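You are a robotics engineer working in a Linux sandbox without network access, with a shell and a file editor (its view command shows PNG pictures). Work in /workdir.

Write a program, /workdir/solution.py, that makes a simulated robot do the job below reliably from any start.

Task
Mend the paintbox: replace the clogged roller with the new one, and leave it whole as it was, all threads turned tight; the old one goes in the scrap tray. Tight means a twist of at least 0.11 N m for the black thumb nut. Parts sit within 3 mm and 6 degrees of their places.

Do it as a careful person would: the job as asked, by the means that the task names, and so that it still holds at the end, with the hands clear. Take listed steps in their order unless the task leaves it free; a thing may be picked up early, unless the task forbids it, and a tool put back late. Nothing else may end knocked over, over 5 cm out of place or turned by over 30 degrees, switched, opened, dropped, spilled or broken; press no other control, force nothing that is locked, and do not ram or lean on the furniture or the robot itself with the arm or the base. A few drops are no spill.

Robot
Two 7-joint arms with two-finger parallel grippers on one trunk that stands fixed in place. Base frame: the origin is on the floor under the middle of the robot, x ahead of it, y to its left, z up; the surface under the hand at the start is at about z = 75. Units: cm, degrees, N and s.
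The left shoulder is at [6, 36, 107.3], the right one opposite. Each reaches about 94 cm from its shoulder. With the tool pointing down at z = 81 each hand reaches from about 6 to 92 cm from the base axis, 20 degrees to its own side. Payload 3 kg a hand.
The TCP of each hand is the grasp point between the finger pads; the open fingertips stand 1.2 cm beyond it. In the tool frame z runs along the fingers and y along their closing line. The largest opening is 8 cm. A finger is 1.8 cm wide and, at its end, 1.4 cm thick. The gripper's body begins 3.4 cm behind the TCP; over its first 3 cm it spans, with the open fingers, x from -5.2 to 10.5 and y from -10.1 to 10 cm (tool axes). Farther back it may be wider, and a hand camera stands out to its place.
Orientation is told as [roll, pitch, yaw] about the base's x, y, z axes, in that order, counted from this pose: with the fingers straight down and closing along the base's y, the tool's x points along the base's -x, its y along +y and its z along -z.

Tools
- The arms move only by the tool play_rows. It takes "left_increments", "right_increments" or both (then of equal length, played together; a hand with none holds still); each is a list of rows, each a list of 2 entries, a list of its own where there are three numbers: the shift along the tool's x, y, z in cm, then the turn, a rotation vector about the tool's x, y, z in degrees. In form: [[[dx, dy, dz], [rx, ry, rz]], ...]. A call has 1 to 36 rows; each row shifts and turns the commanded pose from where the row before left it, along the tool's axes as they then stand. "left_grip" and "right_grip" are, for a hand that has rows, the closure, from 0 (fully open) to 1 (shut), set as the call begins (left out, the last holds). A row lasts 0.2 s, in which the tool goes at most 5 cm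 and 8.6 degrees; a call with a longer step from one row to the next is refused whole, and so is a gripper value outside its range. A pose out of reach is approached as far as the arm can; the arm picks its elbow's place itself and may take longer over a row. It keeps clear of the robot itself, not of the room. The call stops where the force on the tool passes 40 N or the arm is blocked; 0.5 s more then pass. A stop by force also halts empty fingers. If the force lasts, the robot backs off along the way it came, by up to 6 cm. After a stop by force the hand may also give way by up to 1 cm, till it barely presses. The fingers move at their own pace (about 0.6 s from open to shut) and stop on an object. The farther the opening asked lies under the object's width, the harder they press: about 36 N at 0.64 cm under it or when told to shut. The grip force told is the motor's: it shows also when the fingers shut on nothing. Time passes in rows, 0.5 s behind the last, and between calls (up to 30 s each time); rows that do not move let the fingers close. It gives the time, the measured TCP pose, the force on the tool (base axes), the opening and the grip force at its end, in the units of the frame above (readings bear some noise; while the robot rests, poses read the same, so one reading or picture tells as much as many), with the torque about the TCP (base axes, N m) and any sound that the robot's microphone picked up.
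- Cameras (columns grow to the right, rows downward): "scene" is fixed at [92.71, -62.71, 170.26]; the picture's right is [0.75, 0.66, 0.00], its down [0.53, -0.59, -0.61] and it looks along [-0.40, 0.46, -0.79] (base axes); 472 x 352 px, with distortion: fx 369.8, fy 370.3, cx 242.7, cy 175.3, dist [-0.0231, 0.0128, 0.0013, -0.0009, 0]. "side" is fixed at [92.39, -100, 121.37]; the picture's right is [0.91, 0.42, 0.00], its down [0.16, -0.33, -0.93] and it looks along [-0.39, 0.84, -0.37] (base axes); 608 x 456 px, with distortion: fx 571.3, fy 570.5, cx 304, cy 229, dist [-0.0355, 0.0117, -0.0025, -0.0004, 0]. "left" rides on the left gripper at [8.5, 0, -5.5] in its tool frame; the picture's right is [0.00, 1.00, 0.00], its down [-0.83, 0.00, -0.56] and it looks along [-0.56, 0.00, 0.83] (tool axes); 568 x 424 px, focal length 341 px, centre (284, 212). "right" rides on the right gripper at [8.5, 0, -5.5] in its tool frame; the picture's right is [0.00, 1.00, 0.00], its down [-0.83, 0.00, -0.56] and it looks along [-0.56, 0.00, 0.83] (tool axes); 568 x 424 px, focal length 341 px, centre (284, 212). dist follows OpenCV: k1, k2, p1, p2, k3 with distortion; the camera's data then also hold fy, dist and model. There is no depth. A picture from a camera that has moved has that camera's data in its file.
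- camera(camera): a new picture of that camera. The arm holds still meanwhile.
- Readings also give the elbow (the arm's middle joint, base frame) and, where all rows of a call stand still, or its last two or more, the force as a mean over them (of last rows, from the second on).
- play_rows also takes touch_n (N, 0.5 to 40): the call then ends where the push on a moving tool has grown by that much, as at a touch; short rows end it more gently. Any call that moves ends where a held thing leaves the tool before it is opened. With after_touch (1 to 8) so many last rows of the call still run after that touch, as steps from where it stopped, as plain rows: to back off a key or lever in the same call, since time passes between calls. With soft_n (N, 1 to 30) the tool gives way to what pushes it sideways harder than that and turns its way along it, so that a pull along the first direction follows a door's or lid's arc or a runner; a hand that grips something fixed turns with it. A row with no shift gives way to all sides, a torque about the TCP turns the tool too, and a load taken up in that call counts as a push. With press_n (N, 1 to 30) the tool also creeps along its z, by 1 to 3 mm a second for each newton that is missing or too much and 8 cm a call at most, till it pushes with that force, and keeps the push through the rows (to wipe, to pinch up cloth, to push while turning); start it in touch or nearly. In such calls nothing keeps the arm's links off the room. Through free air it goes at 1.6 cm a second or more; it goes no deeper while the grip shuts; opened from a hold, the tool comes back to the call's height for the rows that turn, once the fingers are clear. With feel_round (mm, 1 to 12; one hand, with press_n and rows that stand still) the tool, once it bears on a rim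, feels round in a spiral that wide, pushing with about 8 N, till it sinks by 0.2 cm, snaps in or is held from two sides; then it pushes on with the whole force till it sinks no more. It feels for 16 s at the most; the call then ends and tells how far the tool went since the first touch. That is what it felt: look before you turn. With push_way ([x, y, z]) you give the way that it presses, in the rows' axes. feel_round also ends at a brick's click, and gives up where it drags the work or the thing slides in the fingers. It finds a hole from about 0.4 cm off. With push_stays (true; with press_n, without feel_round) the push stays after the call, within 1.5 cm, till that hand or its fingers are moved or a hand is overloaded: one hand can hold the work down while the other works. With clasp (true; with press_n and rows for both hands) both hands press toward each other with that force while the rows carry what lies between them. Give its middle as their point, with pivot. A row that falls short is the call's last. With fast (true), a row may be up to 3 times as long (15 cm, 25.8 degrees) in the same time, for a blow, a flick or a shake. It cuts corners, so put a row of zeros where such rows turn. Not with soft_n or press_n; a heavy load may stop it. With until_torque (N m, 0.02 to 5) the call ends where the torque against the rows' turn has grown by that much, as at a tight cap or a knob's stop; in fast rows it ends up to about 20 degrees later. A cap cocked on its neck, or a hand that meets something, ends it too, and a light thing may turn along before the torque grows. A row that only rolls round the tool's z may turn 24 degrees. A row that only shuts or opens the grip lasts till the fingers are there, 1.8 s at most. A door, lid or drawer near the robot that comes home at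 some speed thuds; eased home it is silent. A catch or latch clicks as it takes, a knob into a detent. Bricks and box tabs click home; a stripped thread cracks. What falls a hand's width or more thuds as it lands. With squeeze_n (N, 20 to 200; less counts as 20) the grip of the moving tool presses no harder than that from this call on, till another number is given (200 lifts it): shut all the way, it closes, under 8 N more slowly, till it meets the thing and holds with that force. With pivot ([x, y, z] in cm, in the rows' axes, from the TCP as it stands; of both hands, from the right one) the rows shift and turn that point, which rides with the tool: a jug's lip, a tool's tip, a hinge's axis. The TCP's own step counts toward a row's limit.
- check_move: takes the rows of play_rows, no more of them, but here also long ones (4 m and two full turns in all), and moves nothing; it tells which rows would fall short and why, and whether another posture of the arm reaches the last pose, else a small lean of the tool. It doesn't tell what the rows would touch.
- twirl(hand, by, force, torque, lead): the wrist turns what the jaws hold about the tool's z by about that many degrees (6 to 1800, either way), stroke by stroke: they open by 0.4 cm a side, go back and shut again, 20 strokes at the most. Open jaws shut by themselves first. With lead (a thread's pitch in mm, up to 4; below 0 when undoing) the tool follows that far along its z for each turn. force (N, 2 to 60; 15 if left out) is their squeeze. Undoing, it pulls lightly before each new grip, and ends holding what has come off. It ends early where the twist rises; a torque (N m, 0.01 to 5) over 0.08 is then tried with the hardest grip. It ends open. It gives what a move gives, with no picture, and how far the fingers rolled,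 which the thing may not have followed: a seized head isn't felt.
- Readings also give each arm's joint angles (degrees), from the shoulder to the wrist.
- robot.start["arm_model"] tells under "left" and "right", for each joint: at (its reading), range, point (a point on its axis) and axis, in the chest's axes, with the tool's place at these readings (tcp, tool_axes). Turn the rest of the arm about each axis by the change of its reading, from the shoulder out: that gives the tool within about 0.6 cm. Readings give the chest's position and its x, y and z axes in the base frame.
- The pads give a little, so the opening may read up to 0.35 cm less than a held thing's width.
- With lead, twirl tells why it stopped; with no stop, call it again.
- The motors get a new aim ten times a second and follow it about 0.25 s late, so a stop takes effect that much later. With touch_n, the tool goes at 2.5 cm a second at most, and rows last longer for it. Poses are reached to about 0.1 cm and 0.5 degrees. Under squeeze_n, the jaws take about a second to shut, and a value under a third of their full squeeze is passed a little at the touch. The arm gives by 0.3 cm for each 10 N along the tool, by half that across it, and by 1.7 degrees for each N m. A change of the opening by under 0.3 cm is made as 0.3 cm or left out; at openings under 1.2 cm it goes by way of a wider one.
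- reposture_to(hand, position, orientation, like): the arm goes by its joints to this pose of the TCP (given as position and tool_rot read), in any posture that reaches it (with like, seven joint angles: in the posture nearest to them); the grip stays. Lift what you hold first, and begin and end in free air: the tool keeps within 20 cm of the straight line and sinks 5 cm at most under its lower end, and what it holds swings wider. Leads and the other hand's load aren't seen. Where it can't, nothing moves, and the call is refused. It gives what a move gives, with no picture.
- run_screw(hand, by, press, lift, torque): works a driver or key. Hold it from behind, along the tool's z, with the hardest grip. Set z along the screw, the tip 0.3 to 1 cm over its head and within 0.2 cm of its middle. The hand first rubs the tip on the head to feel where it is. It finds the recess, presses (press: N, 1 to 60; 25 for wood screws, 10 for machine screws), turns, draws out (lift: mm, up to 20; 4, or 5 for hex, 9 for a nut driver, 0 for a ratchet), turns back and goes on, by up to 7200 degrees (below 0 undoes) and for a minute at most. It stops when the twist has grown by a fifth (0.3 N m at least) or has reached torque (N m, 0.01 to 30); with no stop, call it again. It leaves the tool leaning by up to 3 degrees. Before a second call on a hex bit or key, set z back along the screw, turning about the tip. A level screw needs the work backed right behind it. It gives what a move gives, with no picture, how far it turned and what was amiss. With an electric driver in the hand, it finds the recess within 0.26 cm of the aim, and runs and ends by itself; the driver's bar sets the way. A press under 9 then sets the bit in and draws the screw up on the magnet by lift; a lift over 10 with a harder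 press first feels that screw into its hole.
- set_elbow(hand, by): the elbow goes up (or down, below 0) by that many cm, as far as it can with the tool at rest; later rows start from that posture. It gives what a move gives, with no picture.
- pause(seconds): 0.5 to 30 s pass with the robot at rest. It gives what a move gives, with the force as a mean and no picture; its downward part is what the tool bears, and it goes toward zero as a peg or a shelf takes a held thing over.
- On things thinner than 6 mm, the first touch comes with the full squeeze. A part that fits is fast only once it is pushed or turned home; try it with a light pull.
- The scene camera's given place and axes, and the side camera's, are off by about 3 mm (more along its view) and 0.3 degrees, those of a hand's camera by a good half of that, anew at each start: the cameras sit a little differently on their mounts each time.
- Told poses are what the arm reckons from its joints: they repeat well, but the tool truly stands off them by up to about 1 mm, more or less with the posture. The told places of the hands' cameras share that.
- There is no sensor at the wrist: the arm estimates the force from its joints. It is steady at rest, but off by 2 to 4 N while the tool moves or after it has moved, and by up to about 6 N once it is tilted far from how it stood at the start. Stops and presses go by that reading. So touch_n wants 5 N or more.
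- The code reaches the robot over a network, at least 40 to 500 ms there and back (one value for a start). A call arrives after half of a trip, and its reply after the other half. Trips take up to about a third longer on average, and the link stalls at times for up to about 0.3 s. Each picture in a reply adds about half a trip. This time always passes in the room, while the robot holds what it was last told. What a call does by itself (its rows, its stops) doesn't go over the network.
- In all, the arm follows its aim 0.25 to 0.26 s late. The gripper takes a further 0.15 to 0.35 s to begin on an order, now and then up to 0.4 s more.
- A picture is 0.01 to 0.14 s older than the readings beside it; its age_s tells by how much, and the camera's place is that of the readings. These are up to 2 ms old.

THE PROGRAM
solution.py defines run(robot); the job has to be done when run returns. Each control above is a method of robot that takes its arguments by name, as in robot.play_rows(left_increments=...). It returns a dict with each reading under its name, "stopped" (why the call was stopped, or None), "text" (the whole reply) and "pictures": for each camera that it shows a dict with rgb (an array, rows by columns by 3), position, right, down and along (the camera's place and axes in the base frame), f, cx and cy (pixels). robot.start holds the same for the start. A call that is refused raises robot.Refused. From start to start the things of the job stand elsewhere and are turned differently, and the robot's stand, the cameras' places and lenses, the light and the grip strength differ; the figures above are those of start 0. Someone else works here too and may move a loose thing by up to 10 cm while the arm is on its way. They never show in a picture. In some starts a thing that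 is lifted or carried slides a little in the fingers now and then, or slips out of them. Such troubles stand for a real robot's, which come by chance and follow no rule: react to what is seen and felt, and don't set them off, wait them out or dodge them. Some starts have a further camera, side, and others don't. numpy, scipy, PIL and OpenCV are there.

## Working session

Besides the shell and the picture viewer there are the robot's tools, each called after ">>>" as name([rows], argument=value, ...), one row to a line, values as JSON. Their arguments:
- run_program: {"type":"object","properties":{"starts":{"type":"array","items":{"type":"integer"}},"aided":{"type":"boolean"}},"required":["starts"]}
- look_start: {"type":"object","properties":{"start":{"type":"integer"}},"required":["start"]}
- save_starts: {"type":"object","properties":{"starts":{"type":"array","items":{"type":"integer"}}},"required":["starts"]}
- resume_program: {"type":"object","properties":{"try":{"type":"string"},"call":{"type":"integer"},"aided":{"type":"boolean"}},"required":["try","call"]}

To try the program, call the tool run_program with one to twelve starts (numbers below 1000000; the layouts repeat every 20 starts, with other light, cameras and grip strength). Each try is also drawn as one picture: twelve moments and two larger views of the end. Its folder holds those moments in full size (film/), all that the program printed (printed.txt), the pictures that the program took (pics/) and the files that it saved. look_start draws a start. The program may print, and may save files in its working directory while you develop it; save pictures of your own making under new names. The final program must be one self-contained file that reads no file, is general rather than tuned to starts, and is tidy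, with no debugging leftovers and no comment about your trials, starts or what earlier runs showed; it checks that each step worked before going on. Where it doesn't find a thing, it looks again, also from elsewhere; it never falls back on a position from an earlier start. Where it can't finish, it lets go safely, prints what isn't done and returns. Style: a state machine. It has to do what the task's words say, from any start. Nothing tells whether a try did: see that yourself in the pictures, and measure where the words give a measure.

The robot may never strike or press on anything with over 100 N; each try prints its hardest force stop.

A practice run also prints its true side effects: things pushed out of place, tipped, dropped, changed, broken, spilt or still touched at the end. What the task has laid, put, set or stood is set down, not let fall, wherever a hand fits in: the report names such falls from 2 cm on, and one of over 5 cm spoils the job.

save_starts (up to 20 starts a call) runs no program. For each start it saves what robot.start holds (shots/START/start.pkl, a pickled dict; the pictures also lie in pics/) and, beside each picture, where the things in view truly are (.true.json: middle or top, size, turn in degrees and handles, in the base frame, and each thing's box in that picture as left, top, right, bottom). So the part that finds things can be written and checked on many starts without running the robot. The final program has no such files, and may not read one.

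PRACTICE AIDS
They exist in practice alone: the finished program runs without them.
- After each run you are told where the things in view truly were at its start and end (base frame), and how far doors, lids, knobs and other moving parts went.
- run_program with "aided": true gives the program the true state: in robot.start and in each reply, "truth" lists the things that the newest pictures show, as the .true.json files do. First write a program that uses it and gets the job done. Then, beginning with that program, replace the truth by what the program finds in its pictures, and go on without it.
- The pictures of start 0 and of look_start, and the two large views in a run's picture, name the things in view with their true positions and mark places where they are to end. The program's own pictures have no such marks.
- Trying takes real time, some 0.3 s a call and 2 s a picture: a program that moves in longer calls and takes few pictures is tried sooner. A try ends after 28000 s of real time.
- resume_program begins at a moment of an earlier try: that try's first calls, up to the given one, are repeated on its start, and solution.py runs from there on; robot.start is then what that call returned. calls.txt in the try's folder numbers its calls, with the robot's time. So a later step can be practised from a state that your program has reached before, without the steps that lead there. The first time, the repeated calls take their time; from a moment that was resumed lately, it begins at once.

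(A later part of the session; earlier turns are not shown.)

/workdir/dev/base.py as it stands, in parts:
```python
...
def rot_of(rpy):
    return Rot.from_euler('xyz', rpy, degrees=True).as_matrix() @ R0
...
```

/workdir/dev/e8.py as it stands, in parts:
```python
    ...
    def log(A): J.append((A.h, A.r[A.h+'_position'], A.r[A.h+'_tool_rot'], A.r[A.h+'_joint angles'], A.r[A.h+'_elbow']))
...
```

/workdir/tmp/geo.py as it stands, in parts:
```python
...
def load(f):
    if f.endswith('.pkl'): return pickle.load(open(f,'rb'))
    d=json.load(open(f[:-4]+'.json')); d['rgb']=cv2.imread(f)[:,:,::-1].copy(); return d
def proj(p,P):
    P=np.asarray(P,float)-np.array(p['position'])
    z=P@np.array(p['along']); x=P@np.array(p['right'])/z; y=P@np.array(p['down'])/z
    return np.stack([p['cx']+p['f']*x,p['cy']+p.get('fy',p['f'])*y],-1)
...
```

```bash
cd /workdir && cat > tmp/k3.py <<'E'
import pickle, numpy as np, sys, cv2
sys.path.insert(0,'dev'); sys.path.insert(0,'tmp')
from base import rot_of
from geo import *
def off(g,a,b):
    a=np.array(a);b=np.array(b);t=(b-a)/np.linalg.norm(b-a);n=np.array([-t[1],t[0]])
    s=np.linspace(.15,.85,30)[:,None,None];d=np.arange(-10,10.01,.25)
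    P=(a+(b-a)*s+n*d[None,:,None]).astype(np.float32)
    pr=cv2.remap(g,P[...,0],P[...,1],cv2.INTER_LINEAR).mean(0);gr=np.abs(np.gradient(pr));k=gr.argmax();w=gr[max(k-6,0):k+7]**2
    return (d[max(k-6,0):k+7]*w).sum()/w.sum()
for s in range(20):
    st=pickle.load(open(f'shots/{s}/start.pkl','rb'))
    for h in ('left',):
        p=st['pictures'][h]; R=rot_of(st[h+'_tool_rot']); g=p['rgb'].astype(np.float32).mean(2)
        tcp=proj(p,st[h+'_position'])
        l=off(g,(108.4,306.6),(83.4,354.1)); r=off(g,(567-108.4,306.6),(567-83.4,354.1))
        l2=off(g,(83.4,354.1),(106.6,390.9)); r2=off(g,(567-83.4,354.1),(567-106.6,390.9))
        print(s,h,'told tcp',tcp.round(1),'edges %.1f %.1f %.1f %.1f'%(l,r,l2,r2))
E
python3 tmp/k3.py
```

```text
0 left told tcp [279.1 355.4] edges 1.6 -4.6 7.0 -9.6
1 left told tcp [283.6 358.3] edges 8.7 -1.9 9.7 -4.2
2 left told tcp [285.8 357.7] edges -4.5 -0.5 -6.7 8.2
3 left told tcp [278.2 357.5] edges -5.9 -7.8 -6.0 -8.8
4 left told tcp [282.6 354.1] edges -3.6 -6.6 -2.9 -6.9
5 left told tcp [287.7 353.4] edges -7.0 5.2 -5.3 9.3
6 left told tcp [287.1 356.7] edges -2.4 1.2 -4.4 1.8
7 left told tcp [280.9 353.4] edges 1.4 -3.2 5.5 -7.0
8 left told tcp [280.7 356.1] edges -1.6 -2.1 -4.2 -9.4
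9 left told tcp [279.6 357.1] edges 4.5 1.8 -0.6 7.1
10 left told tcp [284.8 359.1] edges -0.5 8.7 -2.2 9.8
11 left told tcp [278.5 356.4] edges -5.9 -4.8 -9.2 -1.5
12 left told tcp [287.1 356.7] edges 1.6 2.9 1.6 3.0
13 left told tcp [288.6 357.8] edges 5.0 4.0 3.2 6.7
14 left told tcp [288.  354.9] edges 4.3 3.4 3.1 3.9
15 left told tcp [282.5 358.4] edges -4.4 -0.5 5.5 -9.6
16 left told tcp [284.1 358.4] edges 4.6 6.3 9.8 -0.0
17 left told tcp [282.4 351.9] edges 9.3 2.0 6.2 4.6
18 left told tcp [278.9 354. ] edges 6.8 3.0 -2.8 -2.5
19 left told tcp [288.1 352.2] edges 5.2 -7.6 9.7 -9.6
```

```bash
mkdir -p /workdir/src && cd /workdir && cat > src/a_geometry.py <<'E'
"""Mends the paintbox: swaps its clogged roller for the new one and closes it up tight.

Things are found in the hand cameras' pictures by fitting edge models of them.  A state
machine takes the box apart and puts it together again, and looks before and after each step.
Units are cm, degrees and N; a pose is a 4 x 4 matrix in the base frame.
"""
import itertools
import math

import cv2
import numpy as np

TABLE = 75.0
X, Y, Z = np.eye(3)


# ---------------------------------------------------------------- poses

def pose(position=(0, 0, 0), turn=(0, 0, 0)):
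    """The pose at a position, turned by a rotation vector."""
    result = np.eye(4)
    result[:3, :3] = cv2.Rodrigues(np.radians(np.asarray(turn, float)))[0]
    result[:3, 3] = position
    return result


def upright(position, yaw):
    return pose(position, (0, 0, yaw))


def downward(position, yaw, pitch=0.0):
    """A tool pose with the fingers down; the hand's camera looks on in the yaw's direction."""
    return upright(position, yaw) @ pose(turn=(0, 180 + pitch, 0))


def inverse(frame):
    return np.linalg.inv(frame)


def place(frame, points):
    return np.asarray(points, float) @ frame[:3, :3].T + frame[:3, 3]


def shifted(frame, shift):
    return pose(shift) @ frame


def at_height(frame, z):
    return shifted(frame, (0, 0, z - frame[2, 3]))


def rotation_vector(frame):
    return np.degrees(cv2.Rodrigues(np.ascontiguousarray(frame[:3, :3]))[0].ravel())


def yaw_of(frame):
    """The yaw of an upright thing or a downward tool, read from its y axis."""
    return math.degrees(math.atan2(-frame[0, 1], frame[1, 1]))


def wrap(angle, period=360.0):
    return (angle + period / 2) % period - period / 2


def apart(first, second):
    """The level distance between two poses."""
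    return float(np.linalg.norm(first[:2, 3] - second[:2, 3]))


def unit(vectors):
    return vectors / (np.linalg.norm(vectors, axis=-1, keepdims=True) + 1e-9)


def stepped(frame, step, axes):
    """The pose after a shift and a turn about its own origin, both told in the given axes."""
    moved = pose(turn=axes @ step[3:]) @ frame
    moved[:3, 3] = frame[:3, 3] + axes @ step[:3]
    return moved

E
cat > src/b_shapes.py <<'E'

# ---------------------------------------------------------------- shapes of the things

class Solid:
    """A block, or a drum round its z axis, given by its half sizes."""

    def __init__(self, frame, half, is_drum, colour):
        self.frame, self.half, self.is_drum, self.colour = frame, np.array(half), is_drum, colour
        self.into = inverse(frame)

    def hides(self, eye, points):
        """Which of the points lie behind this solid, seen from the eye."""
        start = place(self.into, eye)
        ray = place(self.into, points) - start + 1e-9
        half = self.half - 0.03
        ends = np.stack([(-half - start) / ray, (half - start) / ray])
        enter, leave = ends.min(0), ends.max(0)
        if self.is_drum:
            a, b = (ray[:, :2] ** 2).sum(1), ray[:, :2] @ start[:2]
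            root = b * b - a * (start[:2] @ start[:2] - half[0] ** 2)
            chord = np.sign(root) * np.sqrt(np.abs(root))
            enter[:, 0], leave[:, 0] = (-b - chord) / a, (-b + chord) / a
        return (enter.max(1) < np.minimum(leave.min(1), 1.0)) & (leave.min(1) > 0)

    def distance(self, points):
        """How far the points lie outside this solid; below zero inside."""
        local = np.abs(place(self.into, points))
        if self.is_drum:
            local[..., :2] = np.linalg.norm(local[..., :2], axis=-1, keepdims=True) * (1, 0)
        beyond = local - self.half
        return np.linalg.norm(np.maximum(beyond, 0), axis=-1) + np.minimum(beyond.max(-1), 0)

    def surface(self, count):
        """Points spread over the surface."""
        random = np.random.default_rng(0)
        local = random.uniform(-0.85, 0.85, (count, 3))
        areas = 1 / self.half
        faces = random.choice(3, count, p=areas / areas.sum())
        local[np.arange(count), faces] = random.choice([-1, 1], count)
        if self.is_drum:
            local[:, :2] = unit(local[:, :2]) * np.where(faces == 2, 0.7, 1.0)[:, None]
        return place(self.frame, local * self.half)


class Shape:
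    """Edge samples (point, tangent, weight) and the solids that colour or hide them."""
    SPACING = 0.25

    def __init__(self):
        self.edges = np.zeros((0, 7))
        self.solids = []
        self.marks = {}

    def _edge(self, points, tangents, weight):
        rows = np.c_[points, np.broadcast_to(tangents, points.shape), np.full(len(points), weight)]
        self.edges = np.vstack([self.edges, rows])
        return self

    def _solid(self, solid):
        self.solids.append(solid)
        if solid.colour:
            known = self.marks.get(solid.colour, np.zeros((0, 3)))
            self.marks[solid.colour] = np.vstack([known, solid.surface(70)])
        return self

    def line(self, start, end, weight=1.0, spacing=SPACING):
        start, end = np.array(start, float), np.array(end, float)
        count = max(1, round(np.linalg.norm(end - start) / spacing))
        share = (np.arange(count)[:, None] + 0.5) / count
        return self._edge(start + share * (end - start), unit(end - start), weight)

    def rectangle(self, z, hx, hy, corner=0.1, weight=1.0):
        for side in (-1, 1):
            self.line((corner - hx, side * hy, z), (hx - corner, side * hy, z), weight)
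            self.line((side * hx, corner - hy, z), (side * hx, hy - corner, z), weight)
        return self

    def ring(self, frame, radius, weight=1.0):
        angle = np.linspace(0, 2 * np.pi, max(12, int(radius * 32)), endpoint=False)
        out = np.c_[np.cos(angle), np.sin(angle), 0 * angle]
        return self._edge(place(frame, out * radius), np.cross(Z, out) @ frame[:3, :3].T, weight)

    def block(self, centre, half, colour=None, turn=(0, 0, 0)):
        return self._solid(Solid(pose(centre, turn), half, False, colour))

    def drum(self, centre, radius, half, colour=None, turn=(0, 0, 0), rims=(-1, 1)):
        frame = pose(centre, turn)
        for side in rims:
            self.ring(frame @ pose(side * half * Z), radius)
        return self._solid(Solid(frame, (radius, radius, half), True, colour))

    def add(self, other, frame):
        for solid in other.solids:
            self._solid(Solid(frame @ solid.frame, solid.half, solid.is_drum, solid.colour))
        edges = other.edges
        return self._edge(place(frame, edges[:, :3]), edges[:, 3:6] @ frame[:3, :3].T, edges[:, 6])

    def outline(self, eye):
        """The edge samples, with the drums' silhouettes as seen from the eye."""
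        outline = Shape()
        for drum in (solid for solid in self.solids if solid.is_drum):
            seen = place(drum.into, eye)
            radius, half = drum.half[1:]
            spread = math.acos(min(1.0, radius / (np.linalg.norm(seen[:2]) + 1e-9)))
            for side in (-1, 1):
                angle = math.atan2(seen[1], seen[0]) + side * spread
                rim = radius * np.array([math.cos(angle), math.sin(angle), 0])
                outline.line(*place(drum.frame, [rim - half * Z, rim + half * Z]), spacing=0.2)
        return np.vstack([self.edges, outline.edges])

    def hides(self, eye, points):
        hidden = np.zeros(len(points), bool)
        for solid in self.solids:
            hidden |= solid.hides(eye, points)
        return hidden

    def distance(self, points):
        return np.min([solid.distance(points) for solid in self.solids], axis=0)


STUD_X, STUD_TOP, BODY_TOP, COVER_TOP, AXLE_Z = 5.2, 5.6, 4.0, 4.5, 3.4
NUT_HALF, DRUM_RADIUS, TRAY_FLOOR, REST_AXLE_Z = 0.7, 1.6, 0.4, 2.7


def body_shape():
    """The open paintbox; its origin is on the table and x runs through the studs."""
    shape = Shape().block((0, 0, 0.3), (7.8, 4.2, 0.3), "navy")
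    shape.rectangle(0.55, 7.77, 4.17, 0.4, 0.3).rectangle(0.05, 7.77, 4.17, 0.4, 0.3)
    shape.rectangle(BODY_TOP, 6.5, 2.8).rectangle(BODY_TOP, 3.8, 2.0)
    shape.rectangle(0.6, 6.5, 2.8, weight=0.3)
    for side in (-1, 1):
        shape.block((side * 5.15, 0, 2.3), (1.35, 2.8, 1.7), "navy")
        shape.block((0, side * 2.4, 2.3), (3.9, 0.4, 1.7), "navy")
        shape.drum((side * STUD_X, 0, 4.8), 0.25, 0.8, rims=(1,))
        for across in (-2.8, 2.8):
            shape.line((side * 6.5, across, 0.6), (side * 6.5, across, BODY_TOP))
    return shape


def cover_shape():
    """The cover with its window and two fences; its origin is the middle of its underside."""
    shape = Shape().rectangle(0.5, 6.5, 2.8, 0.5).rectangle(0.0, 6.5, 2.8, 0.5, 0.5)
    shape.rectangle(0.5, 1.8, 1.15)
    for side in (-1, 1):
        shape.block((side * 4.15, 0, 0.25), (2.35, 2.8, 0.25), "grey")
        shape.block((0, side * 1.975, 0.25), (1.9, 0.825, 0.25))
        shape.block((0, side * 1.5, 1.25), (2.35, 0.15, 0.85))
        shape.ring(pose((side * STUD_X, 0, 0.5)), 0.35)
        for across in (1.35, 1.65):
            shape.line((-2.25, side * across, 2.07), (2.25, side * across, 2.07), 0.3)
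    return shape


def nut_shape():
    shape = Shape().drum((0, 0, 0), 1.1, NUT_HALF, "black")
    return shape.ring(pose(NUT_HALF * Z), 0.4).ring(pose(-NUT_HALF * Z), 0.4)


def roller_shape(colour):
    """A roller, with its axle along y."""
    lying = (90, 0, 0)
    shape = Shape().drum((0, 0, 0), DRUM_RADIUS, 1.0, colour, lying)
    return shape.drum((0, 0, 0), 0.5, 1.85, None, lying).drum((0, 0, 0), 0.3, 2.7, None, lying)


def rest_shape():
    shape = Shape().block((0, 0, 0.3), (3.5, 3.5, 0.3), "wood").rectangle(0.58, 3.5, 3.5, 0.3)
    for side, half in itertools.product((-1, 1), repeat=2):
        shape.block((half * 0.85, side * 2.4, 1.7), (0.55, 0.35, 1.1))
        shape.line((half * 1.4, side * 2.05, 2.8), (half * 1.4, side * 2.75, 2.8))
        for across in (2.05, 2.75):
            shape.line((half * 0.5, side * across, 2.8), (half * 1.4, side * across, 2.8))
    return shape


def tray_shape():
    shape = Shape().block((0, 0, 0.2), (6.3, 6.3, 0.2), "grey")
    shape.rectangle(2.8, 6.5, 6.5, 1.2).rectangle(2.8, 6.2, 6.2, 1.2, 0.5)
    shape.rectangle(0.1, 6.5, 6.5, 1.2, 0.5)
    for side in (-1, 1):
        shape.block((side * 6.35, 0, 1.4), (0.15, 6.5, 1.4))
        shape.block((0, side * 6.35, 1.4), (6.5, 0.15, 1.4))
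    return shape


def leaflet_shape():
    """The leaflet on its stand; its origin is the middle of its lower edge, and it leans to +x."""
    sheet = Shape().block((0.1, 0, 14.85), (0.1, 21, 14.85), "white")
    for height in (0, 29.7):
        sheet.line((0, -21, height), (0, 21, height), spacing=1.0)
    for side in (-21, 21):
        sheet.line((0, side, 0), (0, side, 29.7), spacing=0.7)
    shape = Shape().add(sheet, pose(turn=(0, 27, 0)))
    return shape.block((12.5, 0, 8), (6, 13, 8))


BODY, COVER, NUT, REST = body_shape(), cover_shape(), nut_shape(), rest_shape()
OLD_ROLLER, NEW_ROLLER = roller_shape("red"), roller_shape("brass")
TRAY, LEAFLET = tray_shape(), leaflet_shape()

E
cat > src/c_vision.py <<'E'

# ---------------------------------------------------------------- seeing

def ramp(value, low, high):
    return np.clip((value - low) / (high - low), 0, 1)


def sample(image, pixels):
    """The image's values at an array of (column, row) positions, zero outside."""
    grid = np.ascontiguousarray(pixels.reshape(len(pixels), -1, 2), np.float32)
    values = cv2.remap(image, grid, None, cv2.INTER_LINEAR, borderMode=cv2.BORDER_CONSTANT)
    return values.reshape(pixels.shape[:-1] + image.shape[2:])


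class View:
    """A hand camera's picture, with the poses of the camera and of the tool."""

    def __init__(self, picture, tool, mount, opening):
        self.tool, self.mount = tool, mount
        self.focus, self.centre = picture["f"], np.array([picture["cx"], picture["cy"]]) - 0.5
        self.image = cv2.GaussianBlur(picture["rgb"].astype(np.float32), (0, 0), 0.6)
        self.free = self._clear_of_fingers(opening)
        self.colours = self._colours()
        self.directions = self._directions()

    @property
    def camera(self):
        return self.tool @ self.mount

    def project(self, points):
        local = place(inverse(self.camera), points)
        return self.centre + self.focus * local[..., :2] / np.maximum(local[..., 2:], 0.5)

    def ground(self, pixels, z):
        """Where the rays through the pixels meet the level z."""
        camera = self.camera
        rays = np.c_[(pixels - self.centre) / self.focus, np.ones(len(pixels))] @ camera[:3, :3].T
        return camera[:3, 3] + rays * (z - camera[2, 3]) / np.minimum(rays[:, 2:], -0.05)

    def scale(self, point):
        """Pixels to the cm at a point."""
        return self.focus / max(4.0, place(inverse(self.camera), point)[2])

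    def _clear_of_fingers(self, opening):
        free = np.zeros(self.image.shape[:2], np.float32)
        free[4:-4, 4:-4] = 1
        pad = itertools.product((-1.0, 1.0), (0.0, 1.5), (-0.8, 1.25))
        shank = itertools.chain(itertools.product((-1.1, 1.1), (0.5, 1.6), (-0.3,)),
                                itertools.product((-1.2, 1.2), (1.0, 4.2), (-3.4,)))
        for corners, side in itertools.product((list(pad), list(shank)), (-1, 1)):
            local = (np.array(corners) + Y * (opening / 2 - 0.1)) * (1, side, 1)
            hull = cv2.convexHull(self.project(place(self.tool, local)).astype(np.int32))
            cv2.fillConvexPoly(free, hull, 0)
        return free

    def _colours(self):
        """For each colour, how well each pixel has it, from 0 to 1."""
        red, green, blue = np.log(cv2.GaussianBlur(self.image, (0, 0), 0.8) + 6).transpose(2, 0, 1)
        warm, cool, light = red - green, blue - green, green - np.median(green)
        plain = ramp(np.abs(warm - 0.02), 0.2, 0.12) * ramp(np.abs(cool + 0.06), 0.26, 0.16)
        return {
            "navy": ramp(cool, 0.02, 0.12) * ramp(warm, 0.12, 0.02) * ramp(light, 0.2, -0.1),
            "grey": plain * ramp(light, -1.5, -1.0),
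            "white": plain * ramp(light, -0.6, -0.2),
            "black": ramp(light, -0.5, -0.9) * ramp(np.hypot(warm, cool), 0.35, 0.2),
            "red": ramp(warm, 0.3, 0.5) * ramp(cool, -0.35, -0.15),
            "brass": ramp(cool, -0.5, -0.8) * ramp(warm, 0.0, 0.1),
            "wood": ramp(cool, -0.2, -0.3) * ramp(warm, 0.05, 0.15),
            "mat": ramp(warm, -0.04, -0.1) * ramp(np.abs(cool + 0.07), 0.22, 0.15),
        }

    def _directions(self):
        """The edges' directions at twice their angle, scaled by how clear the edges are."""
        image = cv2.GaussianBlur(self.image, (0, 0), 0.7)
        across, down = (cv2.Sobel(image, -1, *way, scale=1 / 8) for way in ((1, 0), (0, 1)))
        field = np.dstack([(across ** 2 - down ** 2).mean(2), (2 * across * down).mean(2)])
        faint = (0.8 + 0.02 * image.mean(2)) ** 2
        return field * (self.free / (np.linalg.norm(field, axis=2) + faint))[..., None]

    def seen(self, points, scene):
        """Which points show in the picture, given the (shape, pose) pairs that may hide them."""
        seen = sample(self.free, self.project(points)) > 0.9
        for shape, frame in scene:
            into = inverse(frame)
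            seen &= ~shape.hides(place(into, self.camera[:3, 3]), place(into, points))
        return seen

    def features(self, shape, frame, others):
        """The edge samples and the coloured marks of a posed shape that should show."""
        scene = [(shape, frame), *others]
        edges = shape.outline(place(inverse(frame), self.camera[:3, 3]))
        marks = {colour: points[self.seen(place(frame, points), scene)]
                 for colour, points in shape.marks.items()}
        return (edges[self.seen(place(frame, edges[:, :3]), scene)],
                {colour: points for colour, points in marks.items() if len(points) > 2})

    def normals(self, points, tangents):
        pixels = self.project(points)
        along = unit(self.project(points + 0.05 * tangents) - pixels)
        return pixels, along[..., ::-1] * (-1, 1)

    def nearest_edges(self, pixels, normals, reach):
        """How far along each normal the best edge lies, and how clear it is."""
        offsets = np.arange(-reach - 1.5, reach + 1.6, 0.5)
        line = pixels[:, None] + offsets[:, None] * normals[:, None]
        along = (normals[:, ::-1] * (-1, 1))[:, None]
        profile = sum(sample(self.image, line + k * along) for k in (-2, -1, 0, 1, 2)) / 5
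        slope = np.sqrt(((profile[:, 2:] - profile[:, :-2]) ** 2).mean(2))
        before, here, after = slope[:, :-2], slope[:, 1:-1], slope[:, 2:]
        offsets = offsets[2:-2]
        clarity = here ** 2 / (here ** 2 + (1.0 + 0.03 * profile[:, 2:-2].mean(2)) ** 2)
        merit = (here >= np.maximum(before, after)) * clarity * here ** 0.25
        best = np.arange(len(pixels)), (merit * np.exp(-0.7 * (offsets / reach) ** 2)).argmax(1)
        fine = 0.25 * (after - before) / (2 * here - before - after + 1e-6)
        return offsets[best[1]] + np.clip(fine[best], -0.25, 0.25), (clarity * (merit > 0))[best]

    def edge_equations(self, edges, frame, reach):
        """For each edge sample: its point, the pixels that a shift of it moves it across the
        edge, the pixels to the picture's edge, and the weight of that finding."""
        points = place(frame, edges[:, :3])
        pixels, normals = self.normals(points, edges[:, 3:6] @ frame[:3, :3].T)
        offsets, clarity = self.nearest_edges(pixels, normals, reach)
        local = place(inverse(self.camera), points)
        inward = -(normals * local[:, :2]).sum(1) / local[:, 2]
        slopes = np.c_[normals, inward] * self.focus / local[:, 2:] @ self.camera[:3, :3].T
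        return points, slopes, offsets, edges[:, 6] * clarity / (1 + (2 * offsets / reach) ** 2)


def rates(points, slopes, origin, axes):
    """Pixels across each edge for each cm of shift and degree of turn about the origin."""
    return np.c_[slopes @ axes, np.radians(np.cross(points - origin, slopes) @ axes)]


class Fit:
    """A shape's pose in a view, with the shares of its edges and colours that the view bears out."""

    def __init__(self, view, shape, frame, others=()):
        self.frame, self.support, self.colour, self.shown = frame, 0.0, 0.0, 0.0
        edges, marks = view.features(shape, frame, others)
        if len(edges) < 12:
            return
        pixels, normals = view.normals(place(frame, edges[:, :3]), edges[:, 3:6] @ frame[:3, :3].T)
        offsets, clarity = view.nearest_edges(pixels, normals, 2.5)
        agreed = (sample(view.directions, pixels) * doubled(normals)).sum(1)
        hit = ramp(np.abs(offsets), 2.0, 1.0) * ramp(clarity, 0.15, 0.4) * ramp(agreed, 0, 0.15)
        self.support = float(np.average(hit, weights=edges[:, 6]))
        self.colour = float(np.prod([sample(view.colours[colour], view.project(place(frame, points))).mean()
                                     for colour, points in marks.items()]) ** (1 / max(1, len(marks))))
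        outline = place(frame, shape.edges[::3, :3])
        self.shown = float(view.seen(outline, ()).mean())

    @property
    def merit(self):
        return self.support * math.sqrt(self.colour) * min(1.0, self.shown / 0.6)


def doubled(normals):
    across, down = normals[..., 0], normals[..., 1]
    return np.stack([across ** 2 - down ** 2, 2 * across * down], -1)


def refine(views, shape, frame, spread, axes=np.eye(3), others=(), reaches=(4, 3, 2, 2)):
    """Draws the shape's edges onto the pictures' edges; spread tells how free each motion is."""
    spread = np.maximum(spread, 1e-4)
    moved = np.zeros(6)
    for reach in reaches:
        normal, right = np.diag(1 / spread ** 2), -moved / spread ** 2
        for view in views:
            edges = view.features(shape, frame, others)[0]
            if len(edges):
                points, slopes, offsets, weights = view.edge_equations(edges, frame, reach)
                rows = rates(points, slopes, frame[:3, 3], axes)
                normal, right = normal + rows.T * weights @ rows, right + rows.T @ (weights * offsets)
        step = np.linalg.solve(normal, right)
        frame, moved = stepped(frame, step, axes), moved + step
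    return frame


def spaced(half_range, step):
    count = math.ceil(half_range / step - 0.5)
    return np.linspace(-half_range, half_range, 2 * count + 1) if count > 0 else np.zeros(1)


def match(view, shape, guess, ranges, axes=np.eye(3), others=(), play=0.0, tries=3):
    """The best fit within the ranges (three shifts, three turns) about the guess."""
    size = np.linalg.norm(shape.edges[:, :3], axis=1).mean()
    step = max(3.0 / view.scale(guess[:3, 3]), max(ranges[:3]) / 9)
    blur = 0.5 * step * view.scale(guess[:3, 3])
    directions = cv2.GaussianBlur(view.directions, (0, 0), blur) * math.sqrt(blur)
    shifts = np.array(list(itertools.product(*(spaced(r, step) for r in ranges[:3])))) @ axes.T
    found = []
    for turn in itertools.product(*(spaced(r, 1.3 * math.degrees(step / size)) for r in ranges[3:])):
        frame = stepped(guess, np.r_[0, 0, 0, turn], axes)
        edges, marks = view.features(shape, frame, others)
        if len(edges) < 12:
            continue
        edges = edges[::len(edges) // 150 + 1]
        pixels, normals = view.normals(place(frame, edges[:, :3]) + shifts[:, None],
                                       edges[:, 3:6] @ frame[:3, :3].T)
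        scores = (sample(directions, pixels) * doubled(normals)).sum(2) @ edges[:, 6] / edges[:, 6].sum()
        for colour, points in marks.items():
            pixels = view.project(place(frame, points[::len(points) // 40 + 1]) + shifts[:, None])
            scores += 0.6 * sample(view.colours[colour], pixels).mean(1) / len(marks)
        found += [(scores[k], shifted(frame, shifts[k])) for k in np.argsort(-scores)[:2]]
    found.sort(key=lambda item: -item[0])
    spread = np.array(ranges) + play
    reaches = (max(3.0, 2 * blur), 3, 2, 2)
    fits = [Fit(view, shape, refine([view], shape, frame, spread, axes, others, reaches), others)
            for _, frame in found[:tries]]
    return max(fits, key=lambda fit: fit.merit, default=Fit(view, shape, guess, others))

E
cat > tmp/lib.py <<'E'
import sys, glob, pickle, json, time, os
sys.path.insert(0,'/workdir/tmp'); sys.path.insert(0,'/workdir/dev')
for _f in sorted(glob.glob('/workdir/src/[a-z]_*.py')): exec(compile(open(_f).read(),_f,'exec'))
from base import rot_of
def cam_of(p):
    C=np.eye(4); C[:3,0]=p['right']; C[:3,1]=p['down']; C[:3,2]=p['along']; C[:3,3]=p['position']
    u,_,v=np.linalg.svd(C[:3,:3]); C[:3,:3]=u@v; return C
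NOM=np.eye(4); NOM[:3,0]=[0,1,0]; NOM[:3,2]=[-.5625,0,.8268]; NOM[:3,1]=np.cross(NOM[:3,2],NOM[:3,0]); NOM[:3,3]=[8.5,0,-5.52]
def getview(f,opening=None):
    p=pickle.load(open(f,'rb')); C=cam_of(p); h=p.get('hand'); r=p.get('read',{})
    if h and h+'_position' in r:
        T=np.eye(4); T[:3,:3]=rot_of(r[h+'_tool_rot']); T[:3,3]=r[h+'_position']; M=inverse(T)@C; op=r[h+'_opening']
    else: M=NOM.copy(); T=C@inverse(M); op=opening or 8
    v=View(p,T,M,op); v.rgb=p['rgb']; v.truth=p.get('truth') or []
    return v
def tru(v,name):
    out=[]
    for t in v.truth:
        if t['name']==name:
            c=np.array(t['centre'],float)
            if name in('paintbox','scrap tray','roller rest','roller cover'): c[2]=t['foot_top_z'][0]
            out.append(upright(c,t['yaw']))
    return out
def draw(v,items,scale=2,others=(),crop=None):
    im=cv2.resize(np.ascontiguousarray(v.rgb[:,:,::-1]),None,fx=scale,fy=scale,interpolation=cv2.INTER_CUBIC)
    cs,_=cv2.findContours(cv2.resize(v.free,None,fx=scale,fy=scale).astype(np.uint8),cv2.RETR_LIST,cv2.CHAIN_APPROX_SIMPLE); cv2.drawContours(im,cs,-1,(255,0,255),1)
    for sh,T in items:
        e,m=v.features(sh,T,[i for i in list(items)+list(others) if i[1] is not T])
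        if len(e):
            for q in (v.project(place(T,e[:,:3]))+.5)*scale-.5: cv2.circle(im,(int(round(q[0]*16)),int(round(q[1]*16))),16,(0,0,255),-1,cv2.LINE_AA,4)
    return im
def sheet(ims,out,cols):
    h=max(i.shape[0] for i in ims);w=max(i.shape[1] for i in ims); rows=(len(ims)+cols-1)//cols
    M=np.zeros((rows*h,cols*w,3),np.uint8)
    for k,i in enumerate(ims): M[(k//cols)*h:(k//cols)*h+i.shape[0],(k%cols)*w:(k%cols)*w+i.shape[1]]=i
    cv2.imwrite(out,M)
def whole(roller=OLD_ROLLER,nuts=(-1,1),cover=True):
    s=Shape().add(BODY,np.eye(4))
    if roller: s.add(roller,pose(AXLE_Z*Z))
    if cover: s.add(COVER,pose(BODY_TOP*Z))
    for k in nuts: s.add(NUT,pose((k*STUD_X,0,COVER_TOP+NUT_HALF)))
    return s
S8=[21,24,26,27,28,30,31,33]
E
cat > tmp/t1.py <<'E'
exec(open('tmp/lib.py').read())
W=whole(); ims=[]
for s in S8:
    for n in ('left_s0','right_s0','box0','box1','box2'):
        v=getview(f'runs/010_start{s}/{n}.pkl'); T=tru(v,'paintbox')
        if not T: continue
        T=T[0]; t0=time.time()
        f=match(v,W,stepped(T,np.array([.8,-.6,0,0,0,5]),np.eye(3)),(1.5,1.5,0,0,0,10))
        d=inverse(v.tool)[:3,:3]@(f.frame[:3,3]-T[:3,3])
        print(s,n,d.round(2),'%.2f'%wrap(yaw_of(f.frame)-yaw_of(T),180),'sup %.2f col %.2f shown %.2f t %.2f'%(f.support,f.colour,f.shown,time.time()-t0))
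        if s in(21,28) and n in('box1','box2'): ims.append(draw(v,[(W,f.frame)],1.7))
sheet(ims,'tmp/a.png',2)
E
python3 tmp/t1.py
```

```text
21 left_s0 [-0.24  0.2  -0.09] 0.22 sup 0.74 col 0.11 shown 1.00 t 0.24
21 right_s0 [ 0.21 -0.52  0.08] 0.34 sup 0.89 col 0.70 shown 0.98 t 0.24
21 box0 [-0.07 -0.28  0.  ] 0.26 sup 0.89 col 0.34 shown 1.00 t 0.34
21 box1 [-0.07 -0.27  0.  ] 0.32 sup 0.83 col 0.42 shown 1.00 t 0.37
21 box2 [-0.31 -0.32  0.  ] 0.22 sup 0.80 col 0.38 shown 0.74 t 0.35
24 left_s0 [-0.14  0.16 -0.05] -0.28 sup 0.86 col 0.22 shown 1.00 t 0.24
24 right_s0 [0.03 0.08 0.01] -0.07 sup 0.89 col 0.59 shown 1.00 t 0.24
24 box0 [-0.26  0.06 -0.  ] 0.03 sup 0.68 col 0.54 shown 1.00 t 0.33
24 box1 [-0.2  0.1 -0. ] -0.28 sup 0.67 col 0.57 shown 1.00 t 0.37
24 box2 [-0.04  0.22  0.  ] 0.12 sup 0.73 col 0.61 shown 0.75 t 0.35
26 left_s0 [-0.25  0.11 -0.09] -0.20 sup 0.91 col 0.53 shown 1.00 t 0.25
26 right_s0 [0.19 0.14 0.07] 0.07 sup 0.90 col 0.63 shown 1.00 t 0.24
26 box0 [0.04 0.09 0.  ] 0.13 sup 0.77 col 0.68 shown 1.00 t 0.32
26 box1 [-0.03  0.26  0.  ] -0.39 sup 0.62 col 0.67 shown 1.00 t 0.38
26 box2 [-0.1  -0.13  0.  ] -0.25 sup 0.67 col 0.80 shown 0.74 t 0.37
27 left_s0 [-0.37 -0.18 -0.13] 0.28 sup 0.90 col 0.39 shown 1.00 t 0.26
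27 right_s0 [-0.36  0.18 -0.13] -0.12 sup 0.85 col 0.77 shown 1.00 t 0.26
27 box0 [-0.23 -0.18 -0.  ] 0.17 sup 0.89 col 0.73 shown 1.00 t 0.33
27 box1 [-0.22 -0.2  -0.  ] 0.43 sup 0.76 col 0.69 shown 1.00 t 0.37
27 box2 [ 0.05 -0.04  0.  ] 0.11 sup 0.79 col 0.60 shown 0.77 t 0.37
28 left_s0 [0.15 0.42 0.05] -0.35 sup 0.86 col 0.34 shown 1.00 t 0.25
28 right_s0 [0.27 0.03 0.1 ] -0.23 sup 0.84 col 0.72 shown 1.00 t 0.24
28 box0 [0.06 0.39 0.  ] -0.22 sup 0.85 col 0.80 shown 1.00 t 0.34
28 box1 [0.1  0.39 0.  ] -0.06 sup 0.75 col 0.83 shown 1.00 t 0.41
28 box2 [0.17 0.17 0.  ] -0.37 sup 0.77 col 0.69 shown 0.77 t 0.37
30 left_s0 [-0.05 -0.07 -0.02] 0.29 sup 0.90 col 0.34 shown 1.00 t 0.25
30 right_s0 [-0.1  -0.15 -0.04] 0.16 sup 0.87 col 0.65 shown 1.00 t 0.25
30 box0 [ 0.01 -0.07  0.  ] 0.22 sup 0.92 col 0.72 shown 1.00 t 0.33
30 box1 [ 0.03 -0.07  0.  ] 0.18 sup 0.79 col 0.68 shown 1.00 t 0.38
30 box2 [-0.19 -0.16 -0.  ] 0.20 sup 0.79 col 0.62 shown 0.75 t 0.36
31 left_s0 [-0.06  0.02 -0.02] -0.36 sup 0.86 col 0.04 shown 0.81 t 0.24
31 right_s0 [ 0.22 -0.15  0.08] 0.15 sup 0.87 col 0.63 shown 1.00 t 0.25
31 box0 [-0.03  0.11 -0.  ] 0.11 sup 0.89 col 0.67 shown 1.00 t 0.34
31 box1 [-0.04  0.17 -0.  ] -0.14 sup 0.75 col 0.65 shown 1.00 t 0.38
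31 box2 [-0.03  0.    0.  ] -0.09 sup 0.71 col 0.46 shown 0.77 t 0.38
33 left_s0 [-0.12  0.29 -0.04] -0.39 sup 0.89 col 0.40 shown 1.00 t 0.25
33 right_s0 [ 0.21 -0.18  0.08] -0.44 sup 0.88 col 0.64 shown 1.00 t 0.25
33 box0 [-0.23  0.01  0.  ] -0.28 sup 0.67 col 0.84 shown 1.00 t 0.32
33 box1 [-0.12 -0.05  0.  ] -0.36 sup 0.55 col 0.82 shown 1.00 t 0.38
33 box2 [-0.17  0.24  0.  ] 0.40 sup 0.61 col 0.81 shown 0.75 t 0.37
```

View /workdir/tmp/a.png

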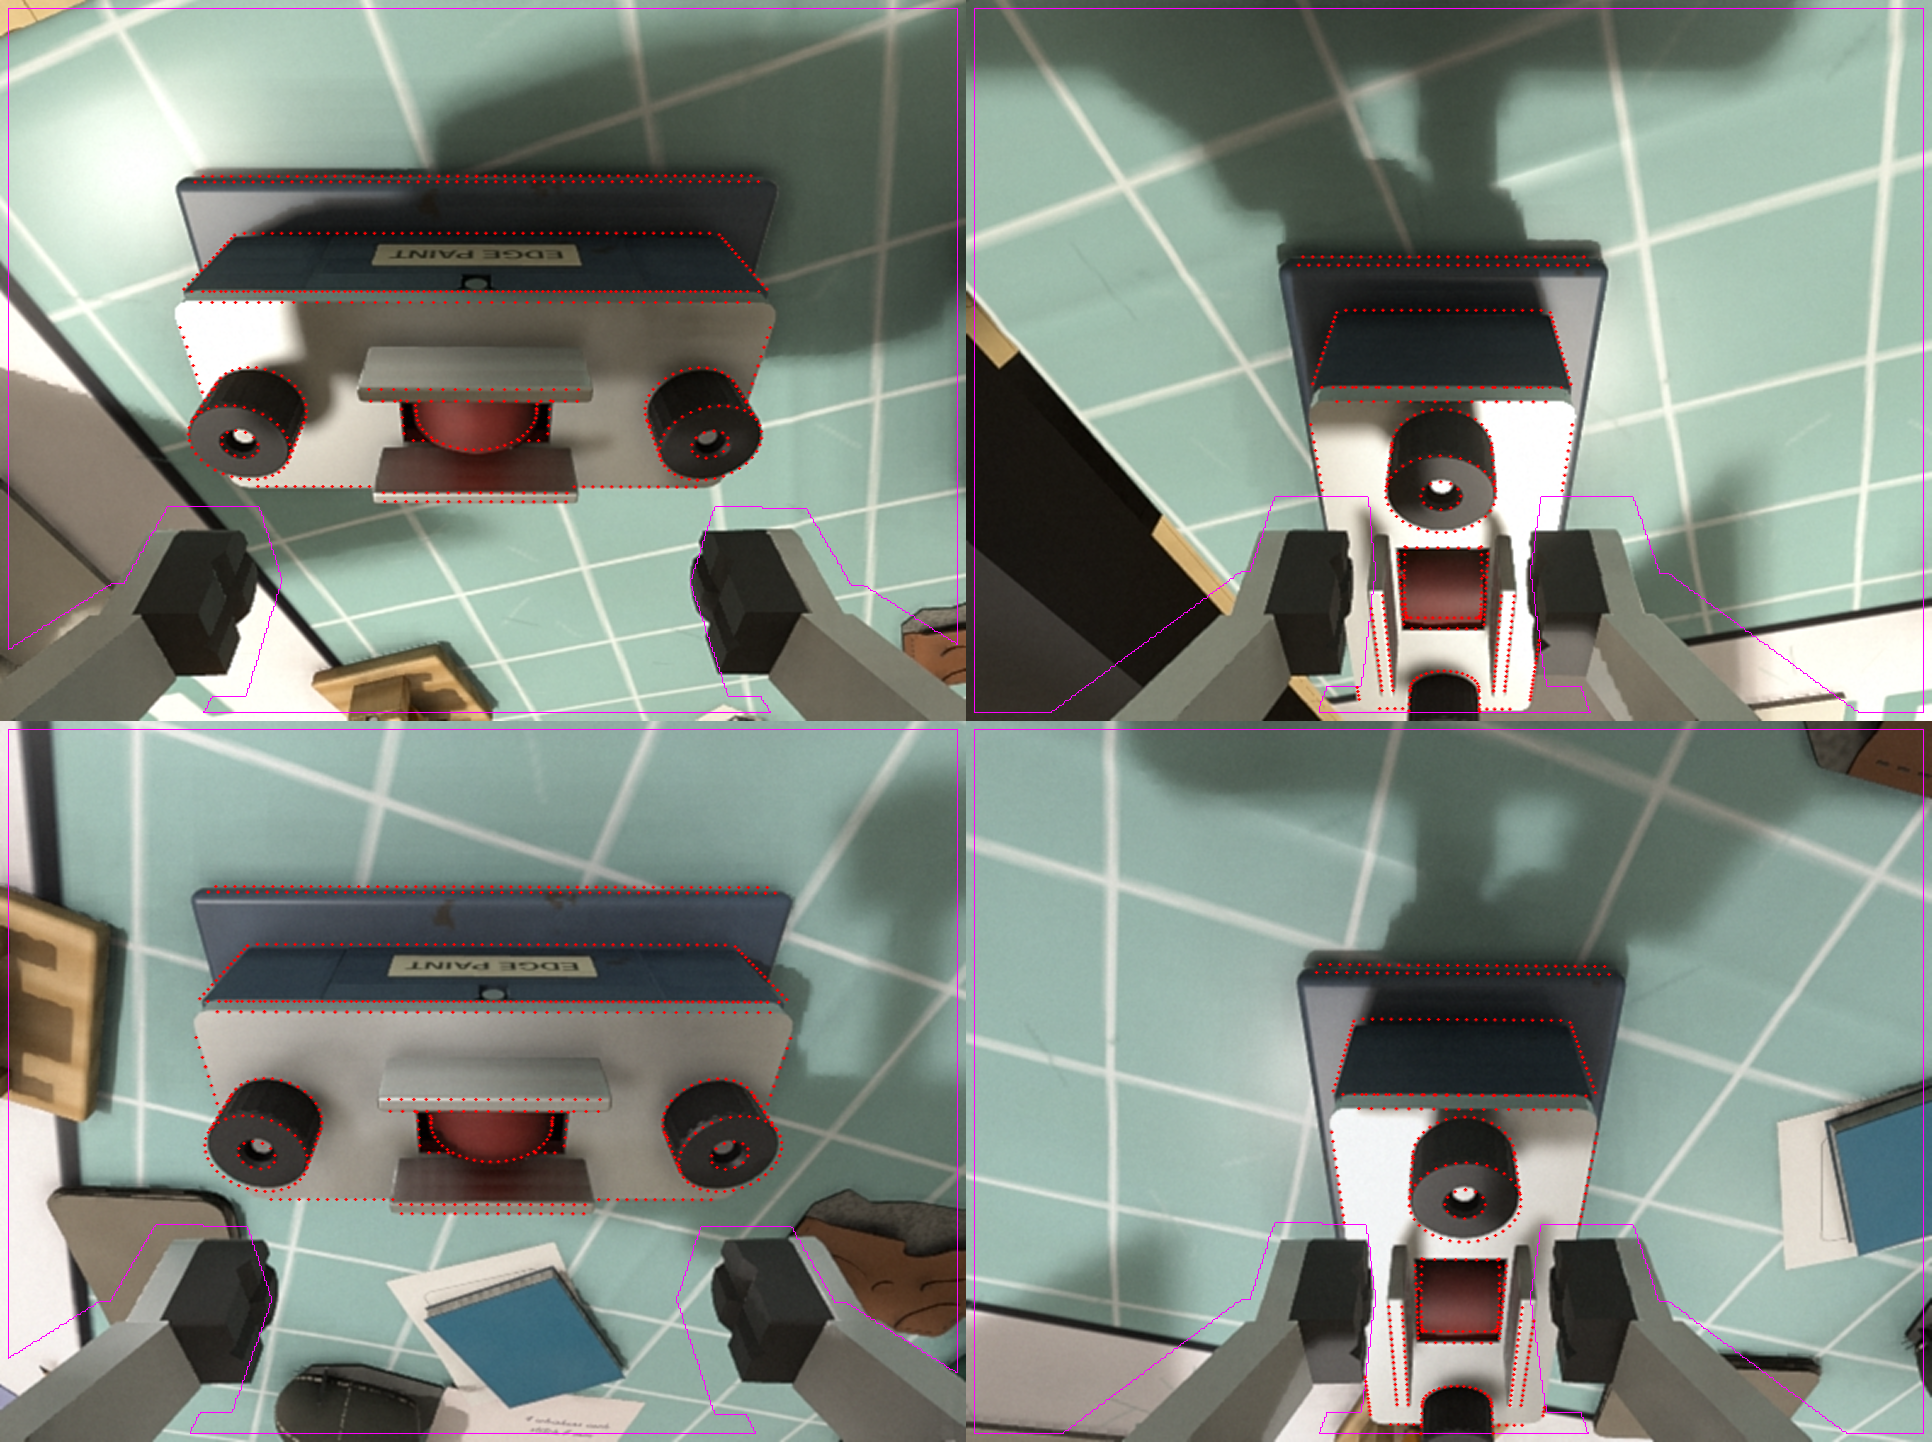

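```bash
cd /workdir && cat > tmp/t2.py <<'E'
exec(open('tmp/lib.py').read())
P0=dict(base_hx=7.77,base_hy=4.17,base_top=.55,base_low=.05,body_hx=6.5,body_hy=2.8,body_top=4.0,body_low=.6,well_hx=3.8,well_hy=2.0,cov_hx=6.5,cov_hy=2.8,cov_top=4.5,cov_low=4.0,win_hx=1.8,win_hy=1.15,f_in=1.35,f_out=1.65,f_top=6.07,stud_x=5.2,stud_r=.25,stud_top=5.6,ch=.35,nut_r=1.1,nut_lo=4.5,nut_hi=5.9,hole_r=.4,drum_r=1.6,drum_h=1.0,axle_z=3.4,col_r=.5,col_h=1.85,ax_r=.3,ax_h=2.7)
def build(P,roller,cover,nuts):
    g=type('o',(),P)
    s=Shape().block((0,0,.3),(7.7,4.1,.25))
    s.rectangle(g.base_top,g.base_hx,g.base_hy,.4,.3).rectangle(g.base_low,g.base_hx,g.base_hy,.4,.3)
    if not cover: s.rectangle(g.body_top,g.body_hx,g.body_hy).rectangle(g.body_top,g.well_hx,g.well_hy)
    s.rectangle(g.body_low,g.body_hx,g.body_hy,weight=.3)
    for k in(-1,1):
        s.block((k*5.15,0,2.3),(1.3,2.75,1.65)); s.block((0,k*2.4,2.3),(3.9,.35,1.65))
        if k not in nuts: s.drum((k*g.stud_x,0,g.stud_top-.8),g.stud_r,.8,rims=(1,))
        for a in(-1,1): s.line((k*g.body_hx,a*g.body_hy,.7),(k*g.body_hx,a*g.body_hy,3.9))
    if cover:
        s.rectangle(g.cov_top,g.cov_hx,g.cov_hy,.52).rectangle(g.cov_low,g.cov_hx,g.cov_hy,.52,.5).rectangle(g.cov_top,g.win_hx,g.win_hy,.11)
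        for k in(-1,1):
            s.block((k*4.15,0,4.25),(2.3,2.75,.22)); s.block((0,k*1.975,4.25),(1.9,.78,.22)); s.block((0,k*1.5,5.25),(2.35,.12,.8))
            if k not in nuts: s.ring(pose((k*g.stud_x,0,g.cov_top)),g.ch)
            for a in(g.f_in,g.f_out): s.line((-2.25,k*a,g.f_top),(2.25,k*a,g.f_top),.3)
    for k in nuts:
        s.drum((k*g.stud_x,0,(g.nut_lo+g.nut_hi)/2),g.nut_r,(g.nut_hi-g.nut_lo)/2); s.ring(pose((k*g.stud_x,0,g.nut_hi)),g.hole_r)
    if roller:
        for r,h in((g.drum_r,g.drum_h),(g.col_r,g.col_h),(g.ax_r,g.ax_h)): s.drum((0,0,g.axle_z),r,h,None,(90,0,0))
    return s
V=[]
for s in S8:
    for n in('box0','box1','box2'): V.append((getview(f'runs/010_start{s}/{n}.pkl'),(1,1,(-1,1))))
for n in range(4): V.append((getview(f'runs/008_start0/open{n}.pkl'),(1,0,())))
V+=[(getview('runs/008_start0/cover0.pkl',5),(1,1,())),(getview('runs/009_start0/r0.pkl',4),(1,0,())),(getview('runs/009_start0/r8.pkl',4),(1,0,())),(getview('runs/009_start0/c1.pkl',4.5),(1,1,())),(getview('runs/009_start0/ne1.pkl',2.7),(1,1,(-1,1)))]
F=[]
for v,c in V:
    sh=build(P0,*c); F.append(match(v,sh,tru(v,'paintbox')[0],(.6,.6,0,0,0,2),play=np.array([0,0,.3,.4,.4,0])).frame)
K=list(P0); P=dict(P0)
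for it in range(5):
    N=np.zeros((len(K),)*2); b=np.zeros(len(K)); rs=[]
    for i,(v,c) in enumerate(V):
        sh=build(P,*c); F[i]=refine([v],sh,F[i],np.array([1,1,1,1,1,1.]),reaches=(3,2)); T=F[i]
        eye=place(inverse(T),v.camera[:3,3]); e=sh.outline(eye); m=v.seen(place(T,e[:,:3]),[(sh,T)])
        pts,sl,off,w=v.edge_equations(e[m],T,3 if it<3 else 2)
        A=rates(pts,sl,T[:3,3],np.eye(3)); B=np.zeros((len(pts),len(K)))
        for j,k in enumerate(K):
            for h in(1e-4,-1e-4):
                e2=build({**P,k:P[k]+h},*c).outline(eye)
                if len(e2)==len(e): B[:,j]=((place(T,e2[m,:3])-pts)*sl).sum(1)/h; break
        AA=np.linalg.inv(A.T*w@A+np.diag([0,0,25,25,25,0])); AB=A.T*w@B
        N+=B.T*w@B-AB.T@AA@AB; b+=B.T@(w*off)-AB.T@AA@(A.T@(w*off)); rs.append(np.sqrt(np.average(off**2,weights=w)))
    pr=np.array([1e7 if k in('cov_top','stud_x') else 100 for k in K]); d=np.linalg.solve(N+np.diag(pr),b-pr*np.array([P[k]-P0[k] for k in K]))
    for k,x in zip(K,d): P[k]+=x
    print(it,np.mean(rs))
sd=np.sqrt(np.diag(np.linalg.inv(N+np.diag(pr))))
print(' '.join('%s %.3f(%.3f)'%(k,P[k],s) for k,s in zip(K,sd)))
E
python3 tmp/t2.py
```

```text
0 0.7359816973635153
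1 0.6054400488290813
2 0.5807035521473423
3 0.4657291232855192
4 0.4553118803059835
base_hx 7.804(0.004) base_hy 4.199(0.002) base_top 0.488(0.007) base_low 0.352(0.007) body_hx 6.444(0.003) body_hy 2.777(0.002) body_top 3.992(0.006) body_low 0.793(0.010) well_hx 3.813(0.004) well_hy 1.978(0.003) cov_hx 6.505(0.003) cov_hy 2.808(0.002) cov_top 4.500(0.000) cov_low 3.996(0.005) win_hx 1.825(0.003) win_hy 1.178(0.003) f_in 1.333(0.003) f_out 1.635(0.003) f_top 6.056(0.005) stud_x 5.200(0.000) stud_r 0.280(0.003) stud_top 5.539(0.009) ch 0.357(0.008) nut_r 1.091(0.001) nut_lo 4.555(0.004) nut_hi 5.850(0.003) hole_r 0.417(0.002) drum_r 1.651(0.003) drum_h 1.020(0.002) axle_z 3.427(0.005) col_r 0.500(0.005) col_h 1.824(0.007) ax_r 0.311(0.023) ax_h 2.700(0.100)
```

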